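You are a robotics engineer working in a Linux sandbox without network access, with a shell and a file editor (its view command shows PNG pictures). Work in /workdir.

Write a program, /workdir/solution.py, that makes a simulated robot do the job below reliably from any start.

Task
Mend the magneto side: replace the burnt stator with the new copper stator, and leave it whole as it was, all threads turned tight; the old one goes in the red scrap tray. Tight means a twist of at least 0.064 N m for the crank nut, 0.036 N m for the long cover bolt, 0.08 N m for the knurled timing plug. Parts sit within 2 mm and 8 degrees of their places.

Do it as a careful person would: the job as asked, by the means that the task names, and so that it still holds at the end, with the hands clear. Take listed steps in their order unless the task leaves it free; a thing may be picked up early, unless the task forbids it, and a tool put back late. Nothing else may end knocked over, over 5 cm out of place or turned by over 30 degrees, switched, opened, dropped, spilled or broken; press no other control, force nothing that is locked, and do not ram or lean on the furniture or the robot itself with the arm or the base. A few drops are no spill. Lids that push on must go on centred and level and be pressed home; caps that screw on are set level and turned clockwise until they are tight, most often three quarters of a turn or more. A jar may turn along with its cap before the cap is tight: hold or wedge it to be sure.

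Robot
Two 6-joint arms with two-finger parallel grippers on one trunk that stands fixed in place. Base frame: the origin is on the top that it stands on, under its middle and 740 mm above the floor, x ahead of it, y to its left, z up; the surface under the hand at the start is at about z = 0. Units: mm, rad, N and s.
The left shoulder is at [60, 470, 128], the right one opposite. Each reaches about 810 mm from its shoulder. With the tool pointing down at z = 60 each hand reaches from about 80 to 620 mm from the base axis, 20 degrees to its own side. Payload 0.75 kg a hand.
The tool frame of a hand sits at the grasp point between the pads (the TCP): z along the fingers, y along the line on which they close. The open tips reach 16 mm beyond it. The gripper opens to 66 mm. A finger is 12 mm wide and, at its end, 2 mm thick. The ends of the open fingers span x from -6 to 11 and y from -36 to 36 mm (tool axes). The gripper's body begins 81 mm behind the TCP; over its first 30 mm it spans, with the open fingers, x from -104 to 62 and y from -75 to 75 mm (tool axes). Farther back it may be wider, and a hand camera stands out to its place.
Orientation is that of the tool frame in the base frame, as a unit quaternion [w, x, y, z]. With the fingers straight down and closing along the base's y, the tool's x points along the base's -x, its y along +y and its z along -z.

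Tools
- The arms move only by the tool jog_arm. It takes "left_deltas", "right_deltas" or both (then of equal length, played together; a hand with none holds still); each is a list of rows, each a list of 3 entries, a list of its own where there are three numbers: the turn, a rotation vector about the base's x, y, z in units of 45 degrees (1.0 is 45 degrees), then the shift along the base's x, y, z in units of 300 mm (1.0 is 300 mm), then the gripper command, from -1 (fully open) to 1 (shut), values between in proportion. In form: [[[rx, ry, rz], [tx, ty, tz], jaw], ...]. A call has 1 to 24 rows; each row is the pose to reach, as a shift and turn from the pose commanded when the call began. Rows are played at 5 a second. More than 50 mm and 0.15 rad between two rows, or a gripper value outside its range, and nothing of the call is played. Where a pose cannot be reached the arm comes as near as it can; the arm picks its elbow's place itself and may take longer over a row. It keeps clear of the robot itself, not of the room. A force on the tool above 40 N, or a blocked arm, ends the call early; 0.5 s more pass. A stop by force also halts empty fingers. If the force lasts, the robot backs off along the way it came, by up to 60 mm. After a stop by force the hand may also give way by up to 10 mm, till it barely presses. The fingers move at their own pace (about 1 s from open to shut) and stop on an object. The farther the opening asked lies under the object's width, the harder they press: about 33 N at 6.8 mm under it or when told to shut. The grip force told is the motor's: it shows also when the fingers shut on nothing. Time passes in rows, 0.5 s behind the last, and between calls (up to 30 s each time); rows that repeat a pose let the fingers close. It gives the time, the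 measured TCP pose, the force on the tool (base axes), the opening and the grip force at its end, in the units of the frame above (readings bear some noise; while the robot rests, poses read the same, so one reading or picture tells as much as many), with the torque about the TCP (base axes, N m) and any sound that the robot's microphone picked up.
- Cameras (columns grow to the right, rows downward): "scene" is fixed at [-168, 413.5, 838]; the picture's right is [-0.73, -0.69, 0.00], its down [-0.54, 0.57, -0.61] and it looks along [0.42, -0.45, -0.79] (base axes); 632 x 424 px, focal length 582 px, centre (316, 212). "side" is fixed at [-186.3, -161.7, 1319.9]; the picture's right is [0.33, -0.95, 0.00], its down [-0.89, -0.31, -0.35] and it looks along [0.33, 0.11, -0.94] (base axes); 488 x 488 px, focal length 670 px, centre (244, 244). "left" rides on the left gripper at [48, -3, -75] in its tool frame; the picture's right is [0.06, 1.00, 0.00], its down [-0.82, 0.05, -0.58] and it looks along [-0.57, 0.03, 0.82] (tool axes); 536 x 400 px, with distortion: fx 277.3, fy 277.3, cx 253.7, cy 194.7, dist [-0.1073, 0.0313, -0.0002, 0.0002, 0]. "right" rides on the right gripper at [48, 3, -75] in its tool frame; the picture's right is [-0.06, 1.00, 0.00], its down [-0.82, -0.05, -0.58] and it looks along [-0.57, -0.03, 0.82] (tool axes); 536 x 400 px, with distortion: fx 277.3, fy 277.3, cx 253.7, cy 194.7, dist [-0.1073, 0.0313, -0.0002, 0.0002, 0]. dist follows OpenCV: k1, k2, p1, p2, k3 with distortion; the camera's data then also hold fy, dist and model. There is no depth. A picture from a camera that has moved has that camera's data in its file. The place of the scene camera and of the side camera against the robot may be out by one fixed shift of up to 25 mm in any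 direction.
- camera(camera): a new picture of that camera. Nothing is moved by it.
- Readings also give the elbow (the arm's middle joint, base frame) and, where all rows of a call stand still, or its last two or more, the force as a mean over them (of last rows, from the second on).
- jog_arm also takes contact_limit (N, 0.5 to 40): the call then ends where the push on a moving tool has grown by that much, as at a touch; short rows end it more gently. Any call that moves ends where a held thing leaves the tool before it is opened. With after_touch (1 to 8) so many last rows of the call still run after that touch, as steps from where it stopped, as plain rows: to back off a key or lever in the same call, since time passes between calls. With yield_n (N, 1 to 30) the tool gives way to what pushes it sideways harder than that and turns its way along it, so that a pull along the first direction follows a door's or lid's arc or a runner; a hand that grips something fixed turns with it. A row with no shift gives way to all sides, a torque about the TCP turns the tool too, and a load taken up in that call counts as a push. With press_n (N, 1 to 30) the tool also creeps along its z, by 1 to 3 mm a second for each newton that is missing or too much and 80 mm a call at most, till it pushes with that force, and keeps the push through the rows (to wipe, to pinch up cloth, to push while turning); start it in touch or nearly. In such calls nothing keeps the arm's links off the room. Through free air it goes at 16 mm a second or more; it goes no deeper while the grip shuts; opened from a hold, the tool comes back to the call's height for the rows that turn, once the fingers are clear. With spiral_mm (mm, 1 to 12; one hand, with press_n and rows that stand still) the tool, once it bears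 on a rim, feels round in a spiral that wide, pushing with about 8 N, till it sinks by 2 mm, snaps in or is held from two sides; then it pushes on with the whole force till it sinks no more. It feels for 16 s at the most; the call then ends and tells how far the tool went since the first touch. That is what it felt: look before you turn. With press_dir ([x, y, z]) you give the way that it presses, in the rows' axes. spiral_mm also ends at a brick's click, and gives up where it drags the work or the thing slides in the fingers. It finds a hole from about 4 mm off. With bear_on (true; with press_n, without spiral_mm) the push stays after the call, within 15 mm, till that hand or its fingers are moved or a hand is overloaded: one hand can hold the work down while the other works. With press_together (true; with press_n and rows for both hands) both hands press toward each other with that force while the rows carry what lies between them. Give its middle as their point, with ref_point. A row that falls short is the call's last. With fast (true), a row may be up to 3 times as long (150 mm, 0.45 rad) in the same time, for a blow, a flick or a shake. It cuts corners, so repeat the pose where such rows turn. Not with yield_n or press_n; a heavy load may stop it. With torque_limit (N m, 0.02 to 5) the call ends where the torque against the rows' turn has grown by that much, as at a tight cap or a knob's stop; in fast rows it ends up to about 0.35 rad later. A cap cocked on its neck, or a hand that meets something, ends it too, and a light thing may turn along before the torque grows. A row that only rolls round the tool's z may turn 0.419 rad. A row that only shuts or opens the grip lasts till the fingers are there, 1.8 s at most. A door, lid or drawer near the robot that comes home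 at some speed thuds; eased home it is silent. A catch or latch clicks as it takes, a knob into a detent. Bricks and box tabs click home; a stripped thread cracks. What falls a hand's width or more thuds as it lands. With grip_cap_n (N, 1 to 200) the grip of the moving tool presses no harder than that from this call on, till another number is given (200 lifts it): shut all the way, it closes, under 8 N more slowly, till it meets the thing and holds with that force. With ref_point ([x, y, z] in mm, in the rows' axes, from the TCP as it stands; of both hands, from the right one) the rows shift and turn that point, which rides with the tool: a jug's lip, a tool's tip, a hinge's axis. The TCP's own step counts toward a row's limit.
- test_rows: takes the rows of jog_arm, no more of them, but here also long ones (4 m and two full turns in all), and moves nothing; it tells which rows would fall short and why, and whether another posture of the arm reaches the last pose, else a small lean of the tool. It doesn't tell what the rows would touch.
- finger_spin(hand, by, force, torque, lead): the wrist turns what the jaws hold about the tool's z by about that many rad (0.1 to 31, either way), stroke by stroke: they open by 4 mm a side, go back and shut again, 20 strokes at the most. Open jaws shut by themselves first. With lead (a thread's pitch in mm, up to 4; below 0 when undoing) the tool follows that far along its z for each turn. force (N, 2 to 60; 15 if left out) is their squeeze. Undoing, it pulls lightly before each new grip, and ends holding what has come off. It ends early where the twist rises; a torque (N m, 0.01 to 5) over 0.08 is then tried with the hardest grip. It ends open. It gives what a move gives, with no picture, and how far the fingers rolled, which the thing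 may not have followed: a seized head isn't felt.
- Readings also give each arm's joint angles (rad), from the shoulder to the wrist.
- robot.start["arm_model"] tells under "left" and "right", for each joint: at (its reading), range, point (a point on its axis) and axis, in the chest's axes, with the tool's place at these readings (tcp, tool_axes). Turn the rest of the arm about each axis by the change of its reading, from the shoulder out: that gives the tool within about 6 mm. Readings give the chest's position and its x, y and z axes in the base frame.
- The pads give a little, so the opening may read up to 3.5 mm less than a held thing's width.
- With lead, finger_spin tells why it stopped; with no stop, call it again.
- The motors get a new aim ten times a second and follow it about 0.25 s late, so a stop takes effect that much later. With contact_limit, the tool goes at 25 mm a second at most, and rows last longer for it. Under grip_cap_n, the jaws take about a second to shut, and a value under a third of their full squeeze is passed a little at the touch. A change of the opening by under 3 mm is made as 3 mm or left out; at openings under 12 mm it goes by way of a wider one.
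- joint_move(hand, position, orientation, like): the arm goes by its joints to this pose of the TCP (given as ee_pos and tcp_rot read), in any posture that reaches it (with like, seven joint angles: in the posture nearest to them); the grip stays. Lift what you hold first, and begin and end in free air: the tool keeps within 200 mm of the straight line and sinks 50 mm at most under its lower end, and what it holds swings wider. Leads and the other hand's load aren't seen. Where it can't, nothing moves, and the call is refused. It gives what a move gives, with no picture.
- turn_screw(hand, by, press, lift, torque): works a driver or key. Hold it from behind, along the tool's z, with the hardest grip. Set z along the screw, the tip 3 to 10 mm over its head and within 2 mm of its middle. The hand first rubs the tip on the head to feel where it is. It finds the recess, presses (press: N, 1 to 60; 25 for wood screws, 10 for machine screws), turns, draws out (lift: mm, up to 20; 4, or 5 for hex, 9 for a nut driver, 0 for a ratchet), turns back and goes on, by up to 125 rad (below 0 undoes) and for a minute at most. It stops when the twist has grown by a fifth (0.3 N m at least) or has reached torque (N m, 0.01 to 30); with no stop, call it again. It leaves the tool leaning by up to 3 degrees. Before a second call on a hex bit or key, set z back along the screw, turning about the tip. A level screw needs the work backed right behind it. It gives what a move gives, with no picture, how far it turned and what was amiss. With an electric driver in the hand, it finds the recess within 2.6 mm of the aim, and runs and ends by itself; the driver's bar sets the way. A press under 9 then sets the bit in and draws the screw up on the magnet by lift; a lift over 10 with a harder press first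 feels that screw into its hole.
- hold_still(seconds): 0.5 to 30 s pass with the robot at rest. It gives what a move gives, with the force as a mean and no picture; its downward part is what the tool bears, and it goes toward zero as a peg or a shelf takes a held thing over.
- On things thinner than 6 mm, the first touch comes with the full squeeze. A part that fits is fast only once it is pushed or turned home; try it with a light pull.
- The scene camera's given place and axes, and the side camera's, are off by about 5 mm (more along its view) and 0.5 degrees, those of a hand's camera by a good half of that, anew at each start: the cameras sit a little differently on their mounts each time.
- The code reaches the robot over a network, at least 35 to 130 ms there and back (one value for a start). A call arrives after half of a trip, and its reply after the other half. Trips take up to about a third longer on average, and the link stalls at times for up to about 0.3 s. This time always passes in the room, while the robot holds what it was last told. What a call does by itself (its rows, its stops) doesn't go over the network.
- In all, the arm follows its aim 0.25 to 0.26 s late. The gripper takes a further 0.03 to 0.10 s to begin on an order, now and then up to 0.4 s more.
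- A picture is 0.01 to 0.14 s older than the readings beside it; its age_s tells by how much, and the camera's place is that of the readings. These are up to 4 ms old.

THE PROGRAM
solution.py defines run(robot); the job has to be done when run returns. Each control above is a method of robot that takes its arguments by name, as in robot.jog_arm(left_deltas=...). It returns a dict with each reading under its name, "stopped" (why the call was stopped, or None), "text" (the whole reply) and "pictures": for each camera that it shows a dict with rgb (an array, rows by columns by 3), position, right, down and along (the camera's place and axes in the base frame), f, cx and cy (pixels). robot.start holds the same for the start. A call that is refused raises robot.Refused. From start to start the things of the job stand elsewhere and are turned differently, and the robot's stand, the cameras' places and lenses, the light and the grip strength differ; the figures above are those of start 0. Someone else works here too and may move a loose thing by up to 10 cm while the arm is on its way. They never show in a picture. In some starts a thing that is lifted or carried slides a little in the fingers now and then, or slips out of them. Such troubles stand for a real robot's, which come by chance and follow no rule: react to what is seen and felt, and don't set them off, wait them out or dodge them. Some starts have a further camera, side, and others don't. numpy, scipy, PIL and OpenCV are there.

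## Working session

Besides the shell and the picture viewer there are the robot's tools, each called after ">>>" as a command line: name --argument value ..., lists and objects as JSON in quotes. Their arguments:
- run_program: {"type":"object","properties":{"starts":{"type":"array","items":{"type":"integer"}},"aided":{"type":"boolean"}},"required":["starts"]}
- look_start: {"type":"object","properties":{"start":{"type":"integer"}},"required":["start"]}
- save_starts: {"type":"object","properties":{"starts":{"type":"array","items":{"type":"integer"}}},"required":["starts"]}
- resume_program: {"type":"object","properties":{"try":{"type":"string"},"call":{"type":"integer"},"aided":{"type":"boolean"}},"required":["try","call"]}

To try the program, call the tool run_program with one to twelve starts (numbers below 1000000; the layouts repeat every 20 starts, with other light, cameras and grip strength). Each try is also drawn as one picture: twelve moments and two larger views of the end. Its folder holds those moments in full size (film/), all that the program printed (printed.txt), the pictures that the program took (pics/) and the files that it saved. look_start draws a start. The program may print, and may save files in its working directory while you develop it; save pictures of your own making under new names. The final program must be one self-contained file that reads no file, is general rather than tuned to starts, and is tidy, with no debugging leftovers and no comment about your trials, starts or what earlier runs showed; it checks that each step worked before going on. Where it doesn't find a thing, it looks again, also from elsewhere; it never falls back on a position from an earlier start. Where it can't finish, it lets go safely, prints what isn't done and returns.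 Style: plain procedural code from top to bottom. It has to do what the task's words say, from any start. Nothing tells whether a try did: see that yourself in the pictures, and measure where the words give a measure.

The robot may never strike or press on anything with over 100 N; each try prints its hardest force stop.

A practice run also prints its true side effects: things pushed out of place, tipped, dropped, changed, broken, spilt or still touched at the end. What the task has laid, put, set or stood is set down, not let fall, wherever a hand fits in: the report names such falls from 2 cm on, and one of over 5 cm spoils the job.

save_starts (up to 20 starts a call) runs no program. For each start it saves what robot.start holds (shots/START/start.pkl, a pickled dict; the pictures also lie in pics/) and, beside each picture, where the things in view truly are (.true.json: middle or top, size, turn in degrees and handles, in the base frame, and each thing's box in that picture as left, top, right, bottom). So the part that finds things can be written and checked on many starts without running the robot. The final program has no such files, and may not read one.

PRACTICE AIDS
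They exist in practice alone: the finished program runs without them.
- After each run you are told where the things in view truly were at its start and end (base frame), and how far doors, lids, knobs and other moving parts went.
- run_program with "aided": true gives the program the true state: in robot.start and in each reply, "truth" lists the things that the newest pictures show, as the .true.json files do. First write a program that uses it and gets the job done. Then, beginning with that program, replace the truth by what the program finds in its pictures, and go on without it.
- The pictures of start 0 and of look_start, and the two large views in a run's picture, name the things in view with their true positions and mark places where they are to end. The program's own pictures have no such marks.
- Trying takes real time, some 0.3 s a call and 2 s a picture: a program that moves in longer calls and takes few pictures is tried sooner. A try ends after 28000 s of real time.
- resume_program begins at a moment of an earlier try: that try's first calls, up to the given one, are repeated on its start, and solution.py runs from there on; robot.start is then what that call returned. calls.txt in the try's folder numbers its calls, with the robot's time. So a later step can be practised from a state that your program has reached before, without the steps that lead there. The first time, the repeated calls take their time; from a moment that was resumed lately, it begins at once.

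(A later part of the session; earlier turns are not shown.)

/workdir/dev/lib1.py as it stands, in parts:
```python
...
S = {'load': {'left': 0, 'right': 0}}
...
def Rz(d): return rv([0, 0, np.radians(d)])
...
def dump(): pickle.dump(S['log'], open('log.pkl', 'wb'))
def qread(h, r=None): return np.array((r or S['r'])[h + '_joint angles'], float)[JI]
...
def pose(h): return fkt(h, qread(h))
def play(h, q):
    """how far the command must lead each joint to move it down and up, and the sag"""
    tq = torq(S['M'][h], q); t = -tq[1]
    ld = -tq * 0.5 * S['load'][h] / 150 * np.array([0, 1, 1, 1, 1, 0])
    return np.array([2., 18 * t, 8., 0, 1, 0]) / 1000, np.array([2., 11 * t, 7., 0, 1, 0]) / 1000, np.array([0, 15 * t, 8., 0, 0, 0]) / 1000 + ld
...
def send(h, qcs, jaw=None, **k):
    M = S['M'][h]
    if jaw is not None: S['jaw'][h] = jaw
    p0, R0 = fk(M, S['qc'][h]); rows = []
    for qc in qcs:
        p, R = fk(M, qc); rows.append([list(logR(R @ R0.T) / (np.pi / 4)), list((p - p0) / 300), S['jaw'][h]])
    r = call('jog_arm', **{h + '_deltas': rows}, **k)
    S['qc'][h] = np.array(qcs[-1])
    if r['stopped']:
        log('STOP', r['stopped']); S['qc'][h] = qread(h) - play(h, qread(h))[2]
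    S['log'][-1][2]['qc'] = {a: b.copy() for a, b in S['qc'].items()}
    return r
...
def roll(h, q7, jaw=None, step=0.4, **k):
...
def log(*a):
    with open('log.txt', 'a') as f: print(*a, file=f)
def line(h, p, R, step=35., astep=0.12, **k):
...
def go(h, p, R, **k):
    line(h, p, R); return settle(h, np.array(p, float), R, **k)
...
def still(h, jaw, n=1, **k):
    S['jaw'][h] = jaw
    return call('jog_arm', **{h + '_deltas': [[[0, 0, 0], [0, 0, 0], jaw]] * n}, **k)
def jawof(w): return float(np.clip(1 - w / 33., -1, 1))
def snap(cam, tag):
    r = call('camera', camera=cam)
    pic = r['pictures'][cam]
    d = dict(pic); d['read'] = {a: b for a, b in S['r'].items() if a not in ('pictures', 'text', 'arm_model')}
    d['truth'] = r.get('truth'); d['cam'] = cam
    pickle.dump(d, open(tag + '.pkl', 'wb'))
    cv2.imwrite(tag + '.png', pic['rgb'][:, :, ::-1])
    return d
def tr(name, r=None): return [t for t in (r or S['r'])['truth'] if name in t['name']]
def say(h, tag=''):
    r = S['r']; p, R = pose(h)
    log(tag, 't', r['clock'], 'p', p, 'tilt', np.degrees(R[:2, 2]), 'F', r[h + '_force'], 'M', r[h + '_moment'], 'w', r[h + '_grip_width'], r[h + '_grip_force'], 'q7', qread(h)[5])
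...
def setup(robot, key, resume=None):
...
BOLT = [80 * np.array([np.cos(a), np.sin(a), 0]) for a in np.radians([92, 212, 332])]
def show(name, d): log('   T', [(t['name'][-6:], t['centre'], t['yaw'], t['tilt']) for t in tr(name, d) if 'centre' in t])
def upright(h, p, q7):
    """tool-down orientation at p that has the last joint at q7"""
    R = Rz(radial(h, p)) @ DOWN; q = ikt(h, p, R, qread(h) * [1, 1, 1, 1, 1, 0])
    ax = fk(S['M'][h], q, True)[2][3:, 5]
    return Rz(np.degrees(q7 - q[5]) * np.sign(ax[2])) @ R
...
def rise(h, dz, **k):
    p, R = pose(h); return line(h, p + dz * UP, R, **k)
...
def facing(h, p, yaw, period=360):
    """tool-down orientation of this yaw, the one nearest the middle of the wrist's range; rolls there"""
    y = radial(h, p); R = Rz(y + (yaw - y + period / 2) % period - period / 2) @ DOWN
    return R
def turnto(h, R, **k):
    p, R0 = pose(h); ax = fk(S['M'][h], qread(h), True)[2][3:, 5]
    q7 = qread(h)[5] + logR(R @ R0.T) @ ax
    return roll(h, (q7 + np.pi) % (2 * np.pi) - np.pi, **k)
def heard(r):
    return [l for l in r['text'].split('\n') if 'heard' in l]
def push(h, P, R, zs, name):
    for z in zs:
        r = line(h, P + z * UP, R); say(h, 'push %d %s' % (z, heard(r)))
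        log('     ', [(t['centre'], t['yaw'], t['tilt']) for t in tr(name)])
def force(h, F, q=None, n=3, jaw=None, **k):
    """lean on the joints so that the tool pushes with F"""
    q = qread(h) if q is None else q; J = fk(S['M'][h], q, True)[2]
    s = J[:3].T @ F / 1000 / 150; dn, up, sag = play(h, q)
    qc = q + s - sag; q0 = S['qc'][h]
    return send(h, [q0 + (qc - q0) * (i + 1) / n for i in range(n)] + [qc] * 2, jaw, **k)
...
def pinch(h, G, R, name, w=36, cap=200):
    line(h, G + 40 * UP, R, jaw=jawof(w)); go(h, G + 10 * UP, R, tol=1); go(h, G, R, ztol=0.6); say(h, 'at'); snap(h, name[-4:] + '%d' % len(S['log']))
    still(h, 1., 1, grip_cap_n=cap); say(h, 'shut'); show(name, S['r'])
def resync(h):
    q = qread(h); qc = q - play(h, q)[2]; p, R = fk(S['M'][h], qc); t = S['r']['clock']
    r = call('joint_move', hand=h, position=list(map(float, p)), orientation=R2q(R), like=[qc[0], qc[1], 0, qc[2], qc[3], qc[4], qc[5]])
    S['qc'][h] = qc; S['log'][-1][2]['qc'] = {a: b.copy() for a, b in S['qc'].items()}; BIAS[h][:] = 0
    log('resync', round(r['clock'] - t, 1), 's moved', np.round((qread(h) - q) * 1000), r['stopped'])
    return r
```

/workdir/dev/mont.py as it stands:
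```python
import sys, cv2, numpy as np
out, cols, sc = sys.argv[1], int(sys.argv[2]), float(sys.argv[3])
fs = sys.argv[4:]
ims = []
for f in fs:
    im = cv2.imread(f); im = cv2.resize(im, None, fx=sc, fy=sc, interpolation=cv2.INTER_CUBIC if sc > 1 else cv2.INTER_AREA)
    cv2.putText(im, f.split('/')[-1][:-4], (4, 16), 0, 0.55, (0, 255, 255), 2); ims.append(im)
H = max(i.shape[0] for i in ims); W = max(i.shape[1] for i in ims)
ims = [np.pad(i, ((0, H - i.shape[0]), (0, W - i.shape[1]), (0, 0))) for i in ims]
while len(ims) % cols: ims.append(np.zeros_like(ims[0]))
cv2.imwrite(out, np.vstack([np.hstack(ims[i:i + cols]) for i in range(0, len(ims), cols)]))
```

```bash
cd /workdir; cat runs/030_start16/log.txt | cut -c1-200
```

```text
   T [('nk nut', [245.0, 60.0, 103.0], 89.0, 0)]
resync 1.3 s moved [0. 0. 0. 0. 0. 2.] None
mz single [0.05, 0.06, 0.08, 0.1, 0.09, 0.06]
mz rows [0.07, 0.15, 0.09, 0.07, 0.13, 0.12]
mz hold [0.13, 0.1, 0.12, 0.08, 0.09, 0.11]
0 qc 2.118 q 2.149 lag 0.031 [0.21, 0.29, 0.21] 16.1 33.0 89.0 [245.0, 60.0, 103.0] [-90.0] []
1 qc 2.098 q 2.133 lag 0.035 [0.37, 0.33, 0.3] 16.2 33.1 89.0 [245.0, 60.0, 103.0] [-90.0] []
2 qc 2.078 q 2.121 lag 0.043 [0.4, 0.41, 0.41] 16.2 32.6 89.0 [245.0, 60.0, 103.0] [-90.0] []
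3 qc 2.058 q 2.101 lag 0.043 [0.44, 0.42, 0.35] 16.2 33.2 89.0 [245.0, 60.0, 103.0] [-90.0] []
4 qc 2.038 q 2.079 lag 0.041 [0.39, 0.35, 0.35] 16.5 33.1 89.0 [245.0, 60.0, 103.0] [-90.0] []
5 qc 2.018 q 2.058 lag 0.040 [0.45, 0.4, 0.36] 16.6 33.4 89.0 [245.0, 60.0, 103.0] [-90.0] []
6 qc 1.998 q 2.035 lag 0.037 [0.45, 0.38, 0.35] 16.8 33.0 89.0 [245.0, 60.0, 103.0] [-90.0] []
7 qc 1.978 q 2.019 lag 0.041 [0.49, 0.42, 0.43] 16.9 33.1 89.0 [245.0, 60.0, 103.0] [-90.0] []
8 qc 1.958 q 1.993 lag 0.035 [0.41, 0.36, 0.34] 17.0 33.6 89.0 [245.0, 60.0, 103.0] [-90.0] []
9 qc 1.938 q 1.972 lag 0.034 [0.43, 0.35, 0.32] 17.2 32.7 89.0 [245.0, 60.0, 103.0] [-90.0] []
10 qc 1.918 q 1.955 lag 0.037 [0.34, 0.36, 0.33] 17.2 33.2 89.0 [245.0, 60.0, 103.0] [-90.0] []
11 qc 1.898 q 1.934 lag 0.036 [0.39, 0.36, 0.3] 17.2 32.5 89.0 [245.0, 60.0, 103.0] [-90.0] []
12 qc 1.878 q 1.920 lag 0.042 [0.43, 0.38, 0.33] 17.4 32.9 89.0 [245.0, 60.0, 103.0] [-90.0] []
13 qc 1.858 q 1.883 lag 0.025 [0.35, 0.33, 0.29] 17.6 33.0 89.0 [245.0, 60.0, 103.0] [-90.0] []
14 qc 1.838 q 1.876 lag 0.038 [0.41, 0.39, 0.36] 17.6 33.7 89.0 [245.0, 60.0, 103.0] [-90.0] []
15 qc 1.818 q 1.848 lag 0.030 [0.33, 0.29, 0.26] 17.6 32.8 89.0 [245.0, 60.0, 103.0] [-90.0] []
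16 qc 1.798 q 1.824 lag 0.026 [0.33, 0.29, 0.24] 17.7 32.6 89.0 [245.0, 60.0, 103.0] [-90.0] []
17 qc 1.778 q 1.806 lag 0.028 [0.33, 0.3, 0.29] 17.7 32.7 89.0 [245.0, 60.0, 103.0] [-90.0] []
18 qc 1.758 q 1.775 lag 0.017 [0.16, 0.18, 0.16] 16.9 33.2 89.0 [245.0, 60.0, 103.0] [-90.0] []
19 qc 1.738 q 1.759 lag 0.021 [0.25, 0.24, 0.22] 16.9 32.7 89.0 [245.0, 60.0, 103.0] [-90.0] []
20 qc 1.688 q 1.698 lag 0.010 [0.15, 0.09, 0.16] 14.6 30.1 89.0 [245.0, 60.0, 103.0] [-90.0] []
21 qc 1.638 q 1.637 lag -0.001 [-0.04, -0.05, -0.05] 11.6 32.9 90.0 [245.0, 60.0, 103.0] [-90.0] []
22 qc 1.588 q 1.599 lag 0.011 [0.12, 0.09, 0.08] 11.3 32.4 90.0 [245.0, 60.0, 103.0] [-90.0] []
23 qc 1.538 q 1.543 lag 0.005 [0.08, 0.06, 0.1] 10.9 31.7 90.0 [245.0, 60.0, 103.0] [-90.0] []
24 qc 1.488 q 1.513 lag 0.025 [0.25, 0.29, 0.27] 10.7 30.5 89.0 [245.0, 60.0, 103.0] [-90.0] []
25 qc 1.438 q 1.442 lag 0.004 [0.33, 0.07, 0.07] 10.4 29.8 108.0 [245.0, 60.0, 103.0] [-90.0] []
STOP stopped in row 1 (left hand): the held thing left the tool; the commanded pose is now the measured one
26 qc 1.429 q 1.429 lag 0.000 [-0.03, 0.0, 0.02] 0.0 23.2 108.0 [245.0, 60.0, 103.0] [-90.0] []
27 qc 1.379 q 1.388 lag 0.009 [0.01, 0.02, 0.04] 0.0 23.4 108.0 [245.0, 60.0, 103.0] [-90.0] []
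28 qc 1.329 q 1.337 lag 0.008 [-0.01, 0.03, 0.04] 0.0 22.5 108.0 [245.0, 60.0, 103.0] [-90.0] []
29 qc 1.279 q 1.286 lag 0.007 [0.04, -0.01, 0.05] 0.0 23.1 108.0 [245.0, 60.0, 103.0] [-90.0] []
30 qc 1.229 q 1.237 lag 0.008 [0.01, -0.02, 0.05] 0.0 22.8 108.0 [245.0, 60.0, 103.0] [-90.0] []
31 qc 1.179 q 1.190 lag 0.011 [0.01, 0.01, -0.01] 0.0 23.2 108.0 [245.0, 60.0, 103.0] [-90.0] []
32 qc 1.129 q 1.138 lag 0.009 [0.02, 0.0, 0.05] 0.0 22.7 108.0 [245.0, 60.0, 103.0] [-90.0] []
33 qc 1.079 q 1.084 lag 0.005 [0.02, 0.04, 0.0] 0.0 23.1 108.0 [245.0, 60.0, 103.0] [-90.0] []
34 qc 1.029 q 1.038 lag 0.009 [-0.01, 0.03, 0.03] 0.0 23.0 108.0 [245.0, 60.0, 103.0] [-90.0] []
35 qc 0.979 q 0.988 lag 0.009 [0.01, 0.01, 0.01] 0.0 23.9 108.0 [245.0, 60.0, 103.0] [-90.0] []
36 qc 0.929 q 0.942 lag 0.013 [-0.02, 0.03, 0.02] 0.0 23.2 108.0 [245.0, 60.0, 103.0] [-90.0] []
37 qc 0.879 q 0.895 lag 0.016 [0.02, 0.07, 0.08] 0.0 23.2 108.0 [245.0, 60.0, 103.0] [-90.0] []
38 qc 0.829 q 0.840 lag 0.011 [-0.01, 0.02, 0.03] 0.0 22.7 108.0 [245.0, 60.0, 103.0] [-90.0] []
39 qc 0.779 q 0.796 lag 0.017 [0.06, 0.09, 0.08] 0.0 22.7 108.0 [245.0, 60.0, 103.0] [-90.0] []
1008
```

```bash
cd /workdir; python - <<'EOF'
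s=open('dev/lib1.py').read()
s=s.replace("S['qc'][h] = qread(h) - play(h, qread(h))[2]\n    S['log']","S['qc'][h] = qread(h)\n    S['log']")
open('dev/lib1.py','w').write(s)
EOF
grep -n "STOP" dev/lib1.py
cat > /tmp/p.py <<'EOF'
def run(robot):
    setup(robot, 16, ('029_start16', 868)); E = np.array([245, 60, 0.]); h = 'left'
    resync(h); still(h, jawof(32)); rise(h, 60); d = snap(h, 'a0'); show('nut', d); resync(h)
    C = np.array([411, 309, 0.]); R = facing(h, C, -90, 90); turnto(h, R)
    line(h, C + 170 * UP, R, jaw=jawof(44)); d = snap(h, 'a1'); show('plug', d); show('cover', d); show('bolt', d)
    C = np.array([*tr('plug', d)[0]['centre'][:2], 0]); yaw = tr('magneto cover', d)[0]['yaw']
    G = C - 0 * R[:, 0]
    pinch(h, G + 84 * UP, R, 'plug', 44); S['load'][h] = 4; log(len(S['log']))
    rise(h, 40); d = snap(h, 'a2'); show('cover', d); show('plug', d); show('bolt', d); say(h)
    line(h, G + 212 * UP, R); d = snap(h, 'a3'); show('cover', d); show('plug', d); say(h)
    yaw = tr('magneto cover', d)[0]['yaw']; R = Rz(-90 - yaw) @ R
    off = (np.array(tr('plug', d)[0]['centre']) - pose(h)[0]); log('off', off)
    G = E - off * [1, 1, 0]
    line(h, G + 212 * UP, R); go(h, G + 205 * UP, R, ztol=2); d = snap(h, 'b0'); show('cover', d); show('plug', d); say(h); log(len(S['log']))
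    for z in (195, 185, 175, 168, 162, 157, 152, 148, 144, 140):
        push(h, G, R, (z,), 'cover')
        if z in (175, 157): snap(h, 'c%d' % z)
        if S['r']['stopped']: break
    d = snap(h, 'b2'); log(len(S['log']))
    S['load'][h] = 0; q = qread(h)
    for F in (5, 8, 11):
        r = force(h, -F * UP, q); say(h, 'F %d %s' % (F, heard(r))); show('cover', r)
    force(h, 0 * UP); log(len(S['log'])); r = still(h, jawof(44)); log(heard(r)); rise(h, 60); d = snap(h, 'b3'); show('cover', d); show('plug', d)
    log(len(S['log'])); log(np.array(S['stat']))
    dump()
EOF
cat dev/lib1.py /tmp/p.py > solution.py
```

```text
77:        log('STOP', r['stopped']); S['qc'][h] = qread(h)
94:    if r['stopped']: log('STOP', r['stopped'])
```

>>> resume_program --try "029_start16" --call 868 --aided true

```text
start 16: the program ran to its end; ended at 1337 s after 52 calls; force stops 0; side effects: none; picture: runs/031_start16/film.png
truly, at the start (base frame, mm): small sprocket middle [270.0, -72.0, 69.0], turned -90.0 degrees; domed magneto cover middle [244.0, 69.0, 94.0], turned -90.0 degrees; neutral switch middle [200.0, -65.0, 64.0], turned -90.0 degrees; copper stator middle [61.0, -233.0, 8.0], turned 158.0 degrees; sprocket collar middle [270.0, -72.0, 81.0], turned -90.0 degrees; long cover bolt middle [316.0, 22.0, 88.0], turned -90.0 degrees; long cover bolt middle [242.0, 140.0, 88.0], turned -90.0 degrees; long cover bolt middle [177.0, 18.0, 88.0], turned -90.0 degrees; knurled timing plug middle [245.0, 60.0, 130.0], turned -90.0 degrees; mag scrap top [210.0, 274.0, 4.0], turned -95.0 degrees; red scrap tray middle [210.0, 274.0, 11.0], turned -95.0 degrees; leaflet middle [513.0, -98.0, 133.0], turned -88.0 degrees
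truly, at the end (base frame, mm): small flywheel middle [245.0, 60.0, 75.0], turned -90.0 degrees; small sprocket middle [270.0, -72.0, 69.0], turned -90.0 degrees; domed magneto cover middle [245.0, 68.0, 94.0], turned -90.0 degrees; neutral switch middle [200.0, -65.0, 64.0], turned -90.0 degrees; sprocket collar middle [270.0, -72.0, 81.0], turned -90.0 degrees; long cover bolt middle [316.0, 22.0, 94.0], turned 87.0 degrees; long cover bolt middle [242.0, 140.0, 94.0], turned -36.0 degrees; long cover bolt middle [177.0, 18.0, 94.0], turned 67.0 degrees; knurled timing plug middle [245.0, 60.0, 130.0], turned -90.0 degrees; burnt stator middle [209.0, 273.0, 12.0], turned -90.0 degrees; mag scrap top [210.0, 274.0, 4.0], turned -95.0 degrees; red scrap tray middle [210.0, 274.0, 11.0], turned -95.0 degrees; leaflet middle [513.0, -98.0, 133.0], turned -88.0 degrees
```

```bash
cd /workdir; cat runs/031_start16/log.txt | cut -c1-230; python dev/mont.py /tmp/m.png 3 1 runs/031_start16/{a1,a2,b0,c175,c157,b3}.png
```

```text
resync 1.1 s moved [0. 0. 0. 0. 0. 2.] None
   T [('nk nut', [245.0, 60.0, 103.0], 89.0, 0)]
resync 1.0 s moved [ 0.  0. -1.  0.  0.  0.] None
   T [('g plug', [411.0, 309.0, 70.0], -90.0, 0)]
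   T [(' cover', [410.0, 317.0, 34.0], -90.0, 0), ('r bolt', [481.0, 271.0, 37.0], 92.0, 0), ('r bolt', [408.0, 388.0, 37.0], -27.0, 0), ('r bolt', [343.0, 266.0, 37.0], 67.0, 0)]
   T [('r bolt', [481.0, 271.0, 37.0], 92.0, 0), ('r bolt', [408.0, 388.0, 37.0], -27.0, 0), ('r bolt', [343.0, 266.0, 37.0], 67.0, 0)]
at t 1291.6 p [411.22 308.98  84.1 ] tilt [-0.05 -0.13] F [1.2, -0.5, -1.7] M [0.04, -0.23, -0.01] w 44.5 0.1 q7 0.45
shut t 1293.0 p [411.38 309.31  84.1 ] tilt [-0.01 -0.04] F [6.7, -3.0, 2.0] M [0.13, 0.37, 0.02] w 28.5 33.5 q7 0.45
   T [('g plug', [411.0, 308.0, 70.0], -90.0, 0)]
884
   T [(' cover', [410.0, 318.0, 73.0], -90.0, 0), ('r bolt', [480.0, 271.0, 66.0], 90.0, 0), ('r bolt', [407.0, 389.0, 66.0], -26.0, 0), ('r bolt', [342.0, 267.0, 66.0], 66.0, 0)]
   T [('g plug', [411.0, 309.0, 109.0], -90.0, 0)]
   T [('r bolt', [480.0, 271.0, 66.0], 90.0, 0), ('r bolt', [407.0, 389.0, 66.0], -26.0, 0), ('r bolt', [342.0, 267.0, 66.0], 66.0, 0)]
 t 1294.4 p [410.71 310.03 123.05] tilt [-0.02  0.09] F [-0.2, -1.1, -12.6] M [-0.08, -0.31, -0.05] w 28.5 33.2 q7 0.449
   T [(' cover', [412.0, 317.0, 163.0], -90.0, 0), ('r bolt', [482.0, 270.0, 157.0], 90.0, 0), ('r bolt', [409.0, 388.0, 156.0], -26.0, 0), ('r bolt', [344.0, 266.0, 156.0], 66.0, 0)]
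   T [('g plug', [412.0, 308.0, 199.0], -90.0, 0)]
 t 1296.2 p [412.11 308.95 213.62] tilt [ 0.24 -0.16] F [1.5, -0.4, -7.9] M [0.04, -0.07, 0.01] w 28.5 32.9 q7 0.447
off [ -0.11  -0.95 -14.62]
   T [(' cover', [245.0, 69.0, 154.0], -90.0, 0), ('r bolt', [315.0, 23.0, 148.0], 90.0, 0), ('r bolt', [242.0, 141.0, 148.0], -26.0, 0), ('r bolt', [177.0, 18.0, 148.0], 66.0, 0)]
   T [('g plug', [246.0, 60.0, 190.0], -90.0, 0)]
 t 1313.6 p [245.72  61.02 205.14] tilt [-0.01 -0.01] F [-2.0, 4.4, -10.5] M [-0.32, -0.06, -0.02] w 28.5 32.9 q7 1.164
900
push 195 [] t 1315.0 p [245.45  60.65 194.05] tilt [-0.12 -0.06] F [6.7, -16.5, -0.8] M [0.34, 0.04, -0.01] w 28.5 33.2 q7 1.164
      [([245.0, 69.0, 143.0], -90.0, 0), ([315.0, 22.0, 137.0], 90.0, 0), ([242.0, 140.0, 137.0], -26.0, 0), ([177.0, 17.0, 137.0], 66.0, 0)]
push 185 [] t 1316.4 p [245.31  60.96 184.45] tilt [-0.14 -0.  ] F [4.1, -11.4, -4.0] M [0.13, 0.08, 0.0] w 28.5 33.0 q7 1.164
      [([245.0, 69.0, 134.0], -90.0, 0), ([315.0, 23.0, 128.0], 90.0, 0), ([242.0, 141.0, 128.0], -26.0, 0), ([177.0, 18.0, 128.0], 66.0, 0)]
push 175 [] t 1317.6 p [245.6   61.29 175.75] tilt [-0.01 -0.01] F [1.0, -2.1, -5.1] M [0.02, 0.05, 0.0] w 28.5 32.4 q7 1.164
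      [([245.0, 70.0, 125.0], -90.0, 0), ([315.0, 23.0, 119.0], 90.0, 0), ([242.0, 141.0, 119.0], -26.0, 0), ([177.0, 18.0, 119.0], 66.0, 0)]
push 168 [] t 1319.0 p [245.21  60.94 169.47] tilt [ 0.16 -0.12] F [-3.1, 8.0, -9.1] M [-0.38, -0.04, -0.03] w 28.5 33.0 q7 1.166
      [([245.0, 69.0, 119.0], -90.0, 0), ([315.0, 23.0, 113.0], 90.0, 0), ([242.0, 141.0, 113.0], -26.0, 0), ([177.0, 18.0, 112.0], 66.0, 0)]
push 162 [] t 1320.2 p [245.    61.41 163.79] tilt [ 0.16 -0.12] F [-2.9, 8.5, -8.3] M [-0.38, -0.08, -0.01] w 28.5 32.7 q7 1.166
      [([245.0, 69.0, 113.0], -90.0, 0), ([315.0, 23.0, 107.0], 90.0, 0), ([242.0, 141.0, 107.0], -26.0, 0), ([177.0, 18.0, 107.0], 66.0, 0)]
push 157 [] t 1321.5 p [244.69  61.12 156.63] tilt [ 0.03 -0.11] F [3.1, -6.5, -1.2] M [0.34, -0.02, -0.01] w 28.5 32.6 q7 1.166
      [([244.0, 69.0, 107.0], -90.0, 0), ([315.0, 23.0, 101.0], 90.0, 0), ([242.0, 141.0, 100.0], -26.0, 0), ([177.0, 18.0, 100.0], 66.0, 0)]
push 152 [] t 1322.9 p [243.62  61.32 151.86] tilt [ 0.03 -0.11] F [-0.1, 0.2, -5.3] M [-0.13, -0.22, 0.04] w 28.5 33.3 q7 1.168
      [([244.0, 70.0, 102.0], -90.0, 0), ([315.0, 24.0, 96.0], 90.0, 1), ([241.0, 141.0, 95.0], -26.0, 1), ([177.0, 18.0, 95.0], 67.0, 0)]
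push 148 [] t 1324.2 p [244.5   61.55 148.89] tilt [ 0.03 -0.11] F [-5.3, 9.2, -8.8] M [-0.39, 0.0, 0.04] w 28.5 33.0 q7 1.164
      [([244.0, 70.0, 99.0], -90.0, 0), ([316.0, 22.0, 94.0], 87.0, 0), ([242.0, 140.0, 94.0], -36.0, 0), ([177.0, 18.0, 94.0], 67.0, 0)]
push 144 [] t 1325.4 p [245.16  60.07 147.25] tilt [ 0.15 -0.38] F [2.6, -5.9, -1.4] M [0.34, 0.07, -0.01] w 28.5 32.3 q7 1.164
      [([245.0, 68.0, 96.0], -90.0, 0), ([316.0, 22.0, 94.0], 87.0, 0), ([242.0, 140.0, 94.0], -36.0, 0), ([177.0, 18.0, 94.0], 67.0, 0)]
push 140 [] t 1326.7 p [245.07  60.27 144.58] tilt [ 0.17 -0.43] F [2.8, -5.8, 2.3] M [0.51, 0.32, 0.03] w 28.5 33.0 q7 1.166
      [([245.0, 68.0, 94.0], -90.0, 0), ([316.0, 22.0, 94.0], 87.0, 0), ([242.0, 140.0, 94.0], -36.0, 0), ([177.0, 18.0, 94.0], 67.0, 0)]
913
F 5 [] t 1328.5 p [245.03  60.36 143.99] tilt [ 0.17 -0.43] F [3.6, -9.1, 13.6] M [0.5, 0.24, 0.02] w 28.5 33.3 q7 1.166
   T [(' cover', [245.0, 68.0, 94.0], -90.0, 0), ('r bolt', [316.0, 22.0, 94.0], 87.0, 0), ('r bolt', [242.0, 140.0, 94.0], -36.0, 0), ('r bolt', [177.0, 18.0, 94.0], 67.0, 0)]
F 8 [] t 1330.2 p [245.03  60.36 143.99] tilt [ 0.17 -0.43] F [-1.1, 1.9, 11.2] M [-0.16, -0.08, 0.02] w 28.5 32.8 q7 1.166
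   T [(' cover', [245.0, 68.0, 94.0], -90.0, 0), ('r bolt', [316.0, 22.0, 94.0], 87.0, 0), ('r bolt', [242.0, 140.0, 94.0], -36.0, 0), ('r bolt', [177.0, 18.0, 94.0], 67.0, 0)]
F 11 [] t 1331.8 p [245.12  60.17 143.99] tilt [ 0.2  -0.48] F [3.3, -6.8, 20.9] M [0.33, 0.35, 0.01] w 28.5 33.3 q7 1.166
   T [(' cover', [245.0, 68.0, 94.0], -90.0, 0), ('r bolt', [316.0, 22.0, 94.0], 87.0, 0), ('r bolt', [242.0, 140.0, 94.0], -36.0, 0), ('r bolt', [177.0, 18.0, 94.0], 67.0, 0)]
917
[]
   T [(' cover', [245.0, 68.0, 94.0], -90.0, 0), ('r bolt', [316.0, 22.0, 94.0], 87.0, 0), ('r bolt', [242.0, 140.0, 94.0], -36.0, 0), ('r bolt', [177.0, 18.0, 94.0], 67.0, 0)]
   T [('g plug', [245.0, 60.0, 130.0], -90.0, 0)]
920
[[ 0.    0.82  0.68  0.17]
 [ 3.    0.22 -0.1   0.19]
 [ 9.    0.62 -0.14  0.05]]
```

View /tmp/m.png

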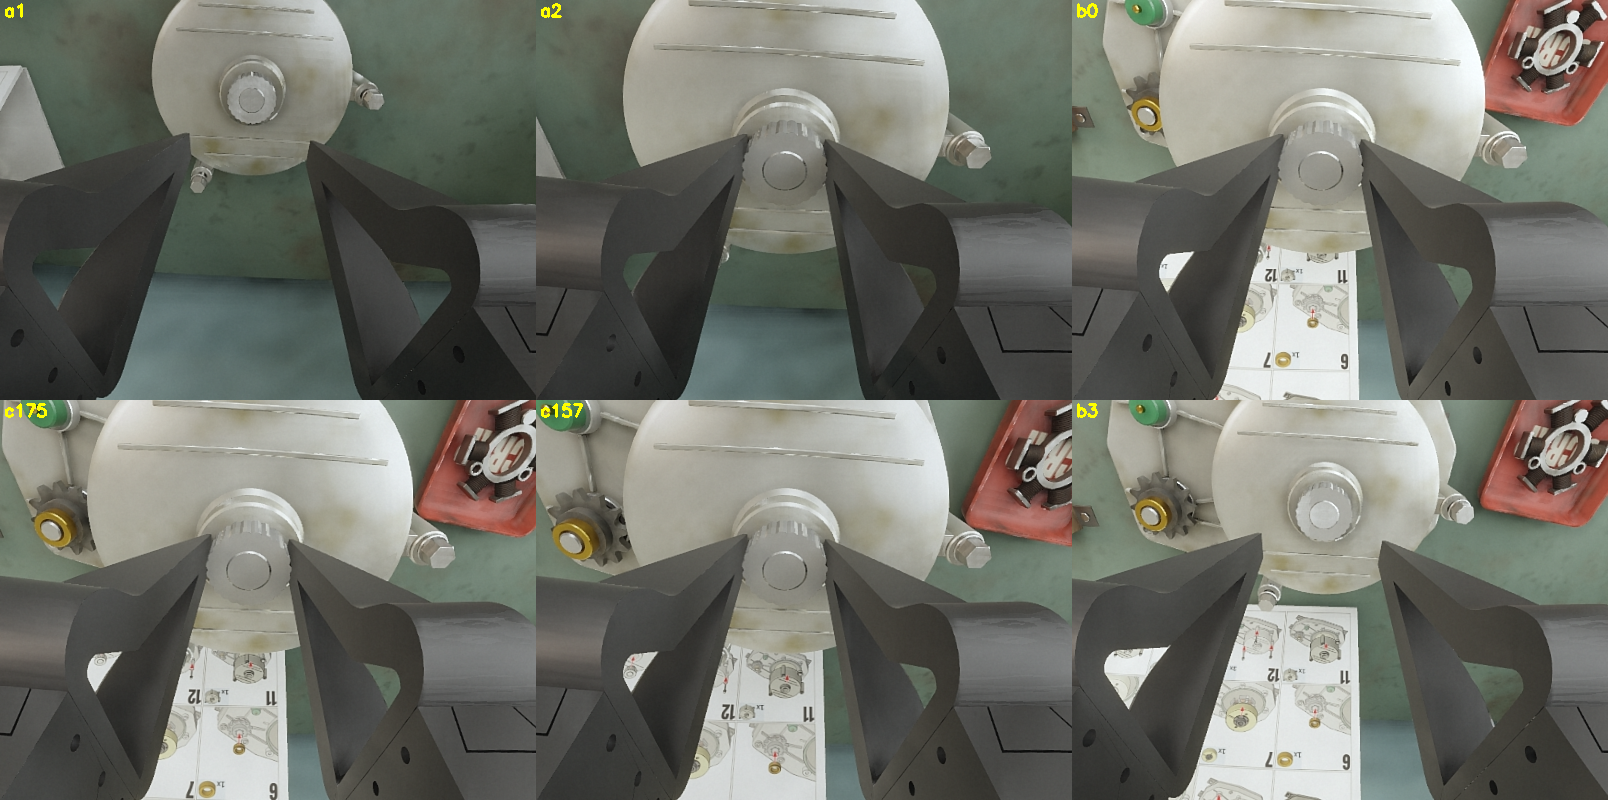

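```bash
cd /workdir; cat >> dev/lib1.py <<'EOF'
def tighten(h, b, z, w, lead, tq, name, cap=20, n=12):
    sg = 1 if h == 'left' else -1
    R = upright(h, b + z * UP, 2.7 * sg)
    roll(h, 2.7 * sg, jaw=jawof(w)); line(h, b + (z + 45) * UP, R); line(h, b + (z + 15) * UP, R); snap(h, name[:4] + '%d' % len(S['log']))
    for i in range(n):
        go(h, b + (z - i * lead) * UP, R, tol=1.)
        still(h, 1., 1, grip_cap_n=cap); say(h, 'shut'); r = roll(h, -2.7 * sg, torque_limit=tq); say(h, 'rolled %s' % heard(r)); show(name, r)
        if r['stopped']:
            resync(h)
            for k in range(5):
                r = roll(h, S['qc'][h][5] - 0.012 * sg)
                log('  qc %.3f q %.3f lag %.3f' % (S['qc'][h][5], qread(h)[5], qread(h)[5] - S['qc'][h][5]), r[h + '_moment'][2], r[h + '_grip_width'], [t['yaw'] for t in tr(name)], heard(r))
                if (qread(h)[5] - S['qc'][h][5]) * sg > 0.016: break
            roll(h, qread(h)[5]); still(h, jawof(w)); show(name, S['r']); break
        still(h, jawof(w)); roll(h, 2.7 * sg)
    line(h, b + (z + 45) * UP, R); log('calls', len(S['log']))
EOF
cat > /tmp/p.py <<'EOF'
def run(robot):
    setup(robot, 16, ('031_start16', 920)); E = np.array([245, 60, 0.]); h = 'left'
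    d = snap(h, 'a0'); resync(h)
    for b, tq in zip(BOLT, (0.05, 0.07, 0.1)):
        tighten(h, E + b, 141.5, 20, 0.85, tq, 'bolt')
    tighten(h, E, 144, 44, 0.85, 0.15, 'plug', 200, 2)
    rise(h, 40); d = snap(h, 'b3'); show('cover', d); show('plug', d)
    log(len(S['log'])); log(np.array(S['stat']))
    dump()
EOF
cat dev/lib1.py /tmp/p.py > solution.py
```

```text
(no output)
```

>>> resume_program --try "031_start16" --call 920 --aided true

```text
start 16: the program crashed; ended at 1679 s after 179 calls; force stops 0; side effects: none; picture: runs/032_start16/film.png
truly, at the start (base frame, mm): small sprocket middle [270.0, -72.0, 69.0], turned -90.0 degrees; domed magneto cover middle [244.0, 69.0, 94.0], turned -90.0 degrees; neutral switch middle [200.0, -65.0, 64.0], turned -90.0 degrees; copper stator middle [61.0, -233.0, 8.0], turned 158.0 degrees; sprocket collar middle [270.0, -72.0, 81.0], turned -90.0 degrees; long cover bolt middle [316.0, 22.0, 88.0], turned -90.0 degrees; long cover bolt middle [242.0, 140.0, 88.0], turned -90.0 degrees; long cover bolt middle [177.0, 18.0, 88.0], turned -90.0 degrees; knurled timing plug middle [245.0, 60.0, 130.0], turned -90.0 degrees; mag scrap top [210.0, 274.0, 4.0], turned -95.0 degrees; red scrap tray middle [210.0, 274.0, 11.0], turned -95.0 degrees; leaflet middle [513.0, -98.0, 133.0], turned -88.0 degrees
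truly, at the end (base frame, mm): small flywheel middle [245.0, 60.0, 75.0], turned -90.0 degrees; small sprocket middle [270.0, -72.0, 69.0], turned -90.0 degrees; domed magneto cover middle [245.0, 68.0, 94.0], turned -90.0 degrees; neutral switch middle [200.0, -65.0, 64.0], turned -90.0 degrees; sprocket collar middle [270.0, -72.0, 81.0], turned -90.0 degrees; long cover bolt middle [316.0, 22.0, 88.0], turned 24.0 degrees; long cover bolt middle [242.0, 140.0, 88.0], turned -45.0 degrees; long cover bolt middle [177.0, 18.0, 88.0], turned 59.0 degrees; knurled timing plug middle [245.0, 60.0, 130.0], turned -90.0 degrees; burnt stator middle [209.0, 273.0, 12.0], turned -90.0 degrees; mag scrap top [210.0, 274.0, 4.0], turned -95.0 degrees; leaflet middle [513.0, -98.0, 133.0], turned -88.0 degrees; red scrap tray middle [210.0, 274.0, 11.0], turned -95.0 degrees
Traceback (most recent call last):
  File "solution.py", line 258, in run
    tighten(h, E, 144, 44, 0.85, 0.15, 'plug', 200, 2)
    ~~~~~~~^^^^^^^^^^^^^^^^^^^^^^^^^^^^^^^^^^^^^^^^^^^
  File "solution.py", line 240, in tighten
    roll(h, 2.7 * sg, jaw=jawof(w)); line(h, b + (z + 45) * UP, R); line(h, b + (z + 15) * UP, R); snap(h, name[:4] + '%d' % len(S['log']))
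                                     ~~~~^^^^^^^^^^^^^^^^^^^^^^^^^
  File "solution.py", line 106, in line
    r = qrows(h, qs[i:i + 20], **k)
  File "solution.py", line 87, in qrows
    return send(h, rows + rows[-1:] * hold + [at + s * 0.5 - sag] * relax, jaw, **k)
  File "solution.py", line 74, in send
    r = call('jog_arm', **{h + '_deltas': rows}, **k)
  File "solution.py", line 18, in call
    r = getattr(S['robot'], name)(**k)
Refused: row 1 steps farther than a row can; nothing moved
```

```bash
cd /workdir; cat runs/032_start16/log.txt | sed "s/'r bolt', //g; s/\.0,/,/g" | cut -c1-150 | grep -v '^ *\[' 
```

```text
resync 1.3 s moved [0. 0. 0. 0. 0. 0.] None
shut t 1346.4 p [242.37 139.56 142.06] tilt [-0.19  0.05] F [0.5, 1.8, 0.1] M [-0.01, -0.03, -0.02] w 9.4 20.8 q7 2.693
rolled [] t 1352.0 p [242.75 139.58 141.77] tilt [-0.11  0.04] F [-1.5, 0.3, -0.2] M [0.22, 0.22, 0.05] w 9.1 19.2 q7 -2.691
   T [([316, 22, 94.0], 87, 0), ([242, 140, 93.0], 23, 0), ([177, 18, 94.0], 67, 0)]
shut t 1360.8 p [242.62 139.1  141.77] tilt [-0.11 -0.1 ] F [3.6, -6.5, 2.9] M [0.31, 0.24, 0.03] w 9.1 20.2 q7 2.697
rolled [] t 1365.1 p [243.03 139.87 140.99] tilt [ 0.05 -0.01] F [0.8, -2.3, 0.4] M [0.31, 0.03, -0.02] w 9.0 20.1 q7 -2.693
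   T [([316, 22, 94.0], 87, 0), ([242, 140, 92.0], 84, 0), ([177, 18, 94.0], 67, 0)]
shut t 1372.2 p [241.92 140.41 138.96] tilt [-0.07  0.06] F [3.1, -5.2, 2.8] M [0.29, 0.14, 0.01] w 9.0 20.5 q7 2.7
rolled [] t 1378.0 p [242.43 140.19 138.96] tilt [ 0.05 -0.01] F [-0.5, 0.9, -0.6] M [-0.11, -0.12, 0.0] w 9.0 20.6 q7 -2.697
   T [([316, 22, 94.0], 87, 0), ([242, 140, 91.0], 144, 0), ([177, 18, 94.0], 67, 0)]
shut t 1389.8 p [242.57 140.81 139.54] tilt [-0.    0.16] F [-3.4, 5.3, 0.4] M [-0.24, -0.25, -0.04] w 9.1 18.0 q7 2.7
rolled [] t 1395.7 p [241.81 140.52 138.58] tilt [-0.16  0.14] F [1.3, -2.3, 0.1] M [-0.12, 0, 0.04] w 9.1 18.3 q7 -2.697
   T [([316, 22, 94.0], 87, 0), ([242, 140, 90.0], -157, 0), ([177, 18, 94.0], 67, 0)]
shut t 1404.1 p [242.76 138.86 139.17] tilt [ 0.03 -0.35] F [-3.7, 6.6, 0.1] M [-0.42, -0.08, -0.01] w 9.0 20.6 q7 2.693
rolled [] t 1407.6 p [243.24 139.48 138.59] tilt [ 0.16 -0.21] F [0.6, 0.3, -0.8] M [0.32, -0.03, -0.04] w 9.0 20.6 q7 -2.695
   T [([316, 22, 94.0], 87, 0), ([242, 140, 89.0], -96, 0), ([177, 18, 94.0], 67, 0)]
shut t 1414.8 p [242.26 140.58 136.39] tilt [-0.1   0.11] F [-3.6, 6.8, 0.1] M [-0.42, -0.08, -0.02] w 9.0 21.5 q7 2.697
rolled [] t 1418.6 p [242.36 140.31 135.81] tilt [0.02 0.04] F [0.3, -1.3, 2.0] M [0.16, 0.14, 0.02] w 9.0 21.1 q7 -2.695
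   T [([316, 22, 94.0], 87, 0), ([242, 140, 89.0], -37, 0), ([177, 18, 94.0], 67, 0)]
shut t 1425.8 p [242.46 140.21 135.63] tilt [-0.    0.16] F [-2.8, 6.2, 0.8] M [-0.31, -0.21, 0.01] w 9.0 21.6 q7 2.7
rolled [] t 1430.5 p [242.46 140.14 134.88] tilt [-0.09  0.24] F [-0.4, 1.1, 0.2] M [0.03, 0.1, 0.05] w 9.0 21.6 q7 -2.695
   T [([316, 22, 94.0], 87, 0), ([242, 140, 88.0], 24, 0), ([177, 18, 94.0], 67, 0)]
shut t 1437.5 p [242.51 139.33 135.63] tilt [ 0.01 -0.09] F [2.9, -5.3, 1.1] M [0.2, -0.03, 0.0] w 9.1 19.8 q7 2.702
STOP stopped in row 6 (left hand): the torque grew by the amount asked; the commanded pose is now the measured one
rolled [] t 1439.3 p [239.01 139.63 135.06] tilt [-0.28  0.27] F [-2.3, 3, 0.0] M [0.28, 0.12, -0.03] w 9.0 16.4 q7 1.222
   T [([316, 22, 94.0], 87, 0), ([242, 140, 88.0], -44, 0), ([177, 18, 94.0], 67, 0)]
resync 0.9 s moved [0. 0. 0. 1. 0. 3.] None
  qc 1.210 q 1.220 lag 0.010 0.06 8.8 [87, -44, 67.0] []
  qc 1.198 q 1.211 lag 0.013 0.05 8.8 [87, -44, 67.0] []
  qc 1.186 q 1.196 lag 0.010 0.11 9.1 [87, -44, 67.0] []
  qc 1.174 q 1.189 lag 0.015 0.07 9.1 [87, -44, 67.0] []
  qc 1.162 q 1.173 lag 0.011 0.13 9.1 [87, -45, 67.0] []
   T [([316, 22, 94.0], 87, 0), ([242, 140, 88.0], -45, 0), ([177, 18, 94.0], 67, 0)]
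calls 979
shut t 1457.6 p [176.74  17.09 142.14] tilt [-0.03 -0.01] F [-0.9, 3.3, 1.3] M [-0.1, -0.04, -0.03] w 9.4 20.3 q7 2.695
rolled [] t 1461.1 p [177.66  17.14 141.07] tilt [-0.07 -0.02] F [1.2, -2.3, 2.1] M [0.28, 0.07, 0.04] w 9.1 20.0 q7 -2.695
   T [([316, 22, 94.0], 87, 0), ([242, 140, 88.0], -45, 0), ([177, 18, 93.0], 128, 0)]
shut t 1474.1 p [177.37  18.44 139.46] tilt [-0.09  0.21] F [-2.8, 10.1, 0.4] M [-0.29, -0.2, -0.03] w 9.0 20.2 q7 2.698
rolled [] t 1477.6 p [175.95  18.43 139.  ] tilt [-0.28  0.34] F [-1.5, 8.3, -0.3] M [-0.33, -0.11, -0.01] w 9.0 20.2 q7 -2.697
   T [([316, 22, 94.0], 87, 0), ([242, 140, 88.0], -45, 0), ([177, 18, 92.0], -170, 0)]
shut t 1488.2 p [177.06  17.46 140.05] tilt [0.08 0.01] F [-0.5, 3.4, 0.5] M [-0.16, 0.11, -0.03] w 9.1 17.8 q7 2.704
rolled [] t 1492.1 p [176.52  17.81 139.16] tilt [-0.1   0.09] F [1.5, -6.3, 2.2] M [0.25, 0.06, 0.0] w 9.1 18.0 q7 -2.693
   T [([316, 22, 94.0], 87, 0), ([242, 140, 88.0], -45, 0), ([177, 18, 91.0], -111, 0)]
shut t 1499.7 p [176.53  17.95 138.57] tilt [-0.06  0.1 ] F [-1.1, 4.8, 0.1] M [-0.33, 0.01, -0.01] w 9.0 21.3 q7 2.7
rolled [] t 1503.6 p [176.96  17.68 137.97] tilt [0.04 0.01] F [1.2, -1.8, 0.7] M [0.07, 0.16, 0.03] w 9.0 20.8 q7 -2.693
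   T [([316, 22, 94.0], 87, 0), ([242, 140, 88.0], -45, 0), ([177, 18, 90.0], -51, 0)]
shut t 1512.1 p [177.13  17.76 139.46] tilt [-0.16  0.01] F [1, -3.8, 2.2] M [0.27, -0.05, 0.0] w 9.0 20.4 q7 2.698
rolled [] t 1515.9 p [177.04  17.93 138.7 ] tilt [-0.23  0.12] F [-0.9, 3.6, -0.7] M [0.02, -0.04, 0.02] w 9.0 19.8 q7 -2.693
   T [([316, 22, 94.0], 87, 0), ([242, 140, 88.0], -45, 0), ([177, 18, 89.0], 10, 0)]
shut t 1523.5 p [176.66  17.44 137.51] tilt [-0.03 -0.01] F [1.2, -2.5, 1.7] M [0.08, 0.16, 0.03] w 9.0 20.9 q7 2.695
rolled [] t 1527.4 p [177.55  17.54 136.62] tilt [-0.06 -0.08] F [0.2, -2, 0.2] M [0.35, 0.08, 0.03] w 9.0 20.8 q7 -2.693
   T [([316, 22, 94.0], 87, 0), ([242, 140, 88.0], -45, 0), ([177, 18, 89.0], 69, 0)]
shut t 1534.6 p [177.48  17.99 136.61] tilt [-0.05  0.04] F [-0.4, 2.8, 0.0] M [-0.03, -0.15, 0.02] w 9.0 21.4 q7 2.697
rolled [] t 1538.5 p [177.55  17.54 136.62] tilt [-0.06 -0.08] F [-1.9, 10.3, 0.4] M [-0.25, 0.1, 0.05] w 9.0 20.6 q7 -2.693
   T [([316, 22, 94.0], 87, 0), ([242, 140, 88.0], -45, 0), ([177, 18, 88.0], 129, 0)]
shut t 1546.1 p [176.96  17.83 135.43] tilt [0.08 0.01] F [1.3, -4.2, 1.8] M [0.36, -0.04, 0.0] w 9.0 20.5 q7 2.7
STOP stopped in row 6 (left hand): the torque grew by the amount asked; the commanded pose is now the measured one
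rolled [] t 1548.3 p [177.57  18.04 134.83] tilt [ 0.   -0.07] F [0.6, -1.3, 0.0] M [0.31, 0.01, 0.0] w 9.2 18.6 q7 1.237
   T [([316, 22, 94.0], 87, 0), ([242, 140, 88.0], -45, 0), ([177, 18, 88.0], 59, 0)]
resync 0.8 s moved [0. 0. 0. 0. 0. 2.] None
  qc 1.225 q 1.239 lag 0.014 0.12 9.2 [87, -45, 59.0] []
  qc 1.213 q 1.232 lag 0.019 0.17 9.2 [87, -45, 59.0] []
   T [([316, 22, 94.0], 87, 0), ([242, 140, 88.0], -45, 0), ([177, 18, 88.0], 59, 0)]
calls 1034
shut t 1568.8 p [315.59  23.21 141.8 ] tilt [-0.13  0.16] F [-3.3, 4.2, -0.3] M [-0.16, -0.3, -0.05] w 9.2 20.7 q7 2.693
rolled [] t 1572.2 p [316.11  22.99 141.5 ] tilt [-0.01  0.1 ] F [-0.9, 1.2, -0.7] M [0.15, -0.03, -0.02] w 9.0 20.1 q7 -2.693
   T [([316, 22, 93.0], 143, 0), ([242, 140, 88.0], -45, 0), ([177, 18, 88.0], 59, 0)]
shut t 1579.6 p [315.55  23.26 139.23] tilt [-0.08  0.06] F [1.9, -3.7, 3.4] M [0.21, 0.07, 0.03] w 9.0 20.7 q7 2.7
rolled [] t 1583.1 p [316.09  23.03 138.2 ] tilt [-0.01  0.1 ] F [-1, 3, 0.1] M [0.22, 0.13, 0.04] w 9.0 21.3 q7 -2.69
   T [([316, 22, 92.0], -155, 0), ([242, 140, 88.0], -45, 0), ([177, 18, 88.0], 59, 0)]
shut t 1591.7 p [315.61  21.87 139.4 ] tilt [ 0.13 -0.08] F [0.8, -0.3, 1.0] M [-0.02, -0.09, 0.0] w 9.0 20.7 q7 2.702
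rolled [] t 1595.1 p [317.06  22.61 138.37] tilt [-0.06 -0.06] F [-2.7, 5.4, -0.3] M [0.2, 0.16, 0.0] w 9.0 20.4 q7 -2.691
   T [([316, 22, 91.0], -95, 0), ([242, 140, 88.0], -45, 0), ([177, 18, 88.0], 59, 0)]
shut t 1602.6 p [315.73  23.77 137.17] tilt [-0.15  0.42] F [6, -11.2, 1.5] M [0.38, 0.07, 0.01] w 9.0 20.7 q7 2.698
rolled [] t 1606.5 p [314.89  23.06 137.3 ] tilt [-0.1   0.25] F [-4.4, 9.1, -4.0] M [-0.3, -0.29, 0.01] w 9.0 21.2 q7 -2.695
   T [([316, 22, 90.0], -35, 0), ([242, 140, 88.0], -45, 0), ([177, 18, 88.0], 59, 0)]
shut t 1618.3 p [315.44  23.39 138.8 ] tilt [0.09 0.35] F [-0.5, 3, 0.3] M [-0.1, 0.06, 0.0] w 9.0 21.0 q7 2.702
rolled [] t 1621.9 p [315.44  23.31 137.77] tilt [-0.01  0.43] F [-4.8, 8.9, 0.5] M [-0.29, -0.1, -0.02] w 9.0 21.1 q7 -2.697
   T [([316, 22, 89.0], 24, 0), ([242, 140, 88.0], -45, 0), ([177, 18, 88.0], 59, 0)]
shut t 1628.9 p [315.94  22.57 136.7 ] tilt [-0.02 -0.04] F [1.5, -1.9, -1.2] M [-0.11, 0.03, 0.03] w 9.1 20.1 q7 2.7
rolled [] t 1632.3 p [316.36  22.56 135.5 ] tilt [ 0.07 -0.05] F [4.9, -11.1, -0.4] M [0.31, 0.16, -0.02] w 9.0 20.0 q7 -2.697
   T [([316, 22, 89.0], 85, 0), ([242, 140, 88.0], -45, 0), ([177, 18, 88.0], 59, 0)]
shut t 1641.7 p [315.88  23.5  137.13] tilt [0.02 0.12] F [1.7, -2, 1.0] M [0.17, 0.25, 0.0] w 9.0 20.8 q7 2.698
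rolled [] t 1645.6 p [315.88  23.42 136.1 ] tilt [-0.07  0.2 ] F [-2.5, 5, -0.1] M [-0.06, 0.04, -0.03] w 9.0 20.4 q7 -2.695
   T [([316, 22, 88.0], 145, 0), ([242, 140, 88.0], -45, 0), ([177, 18, 88.0], 59, 0)]
shut t 1662.0 p [316.14  22.23 136.7 ] tilt [ 0.03 -0.14] F [3.4, -6.4, 4.6] M [0.31, 0.29, 0.01] w 9.0 22.6 q7 2.705
STOP stopped in row 11 (left hand): the torque grew by the amount asked; the commanded pose is now the measured one
rolled [] t 1665.0 p [315.86  21.51 136.24] tilt [ 0.24 -0.37] F [-1.6, 2, 0.6] M [0.13, 0.24, 0.07] w 9.2 18.4 q7 -0.681
   T [([316, 22, 88.0], 25, 0), ([242, 140, 88.0], -45, 0), ([177, 18, 88.0], 59, 0)]
resync 0.9 s moved [0. 0. 0. 0. 2. 6.] None
  qc -0.693 q -0.677 lag 0.016 0.16 9.4 [25, -45, 59.0] []
   T [([316, 22, 88.0], 24, 0), ([242, 140, 88.0], -45, 0), ([177, 18, 88.0], 59, 0)]
calls 1097
```

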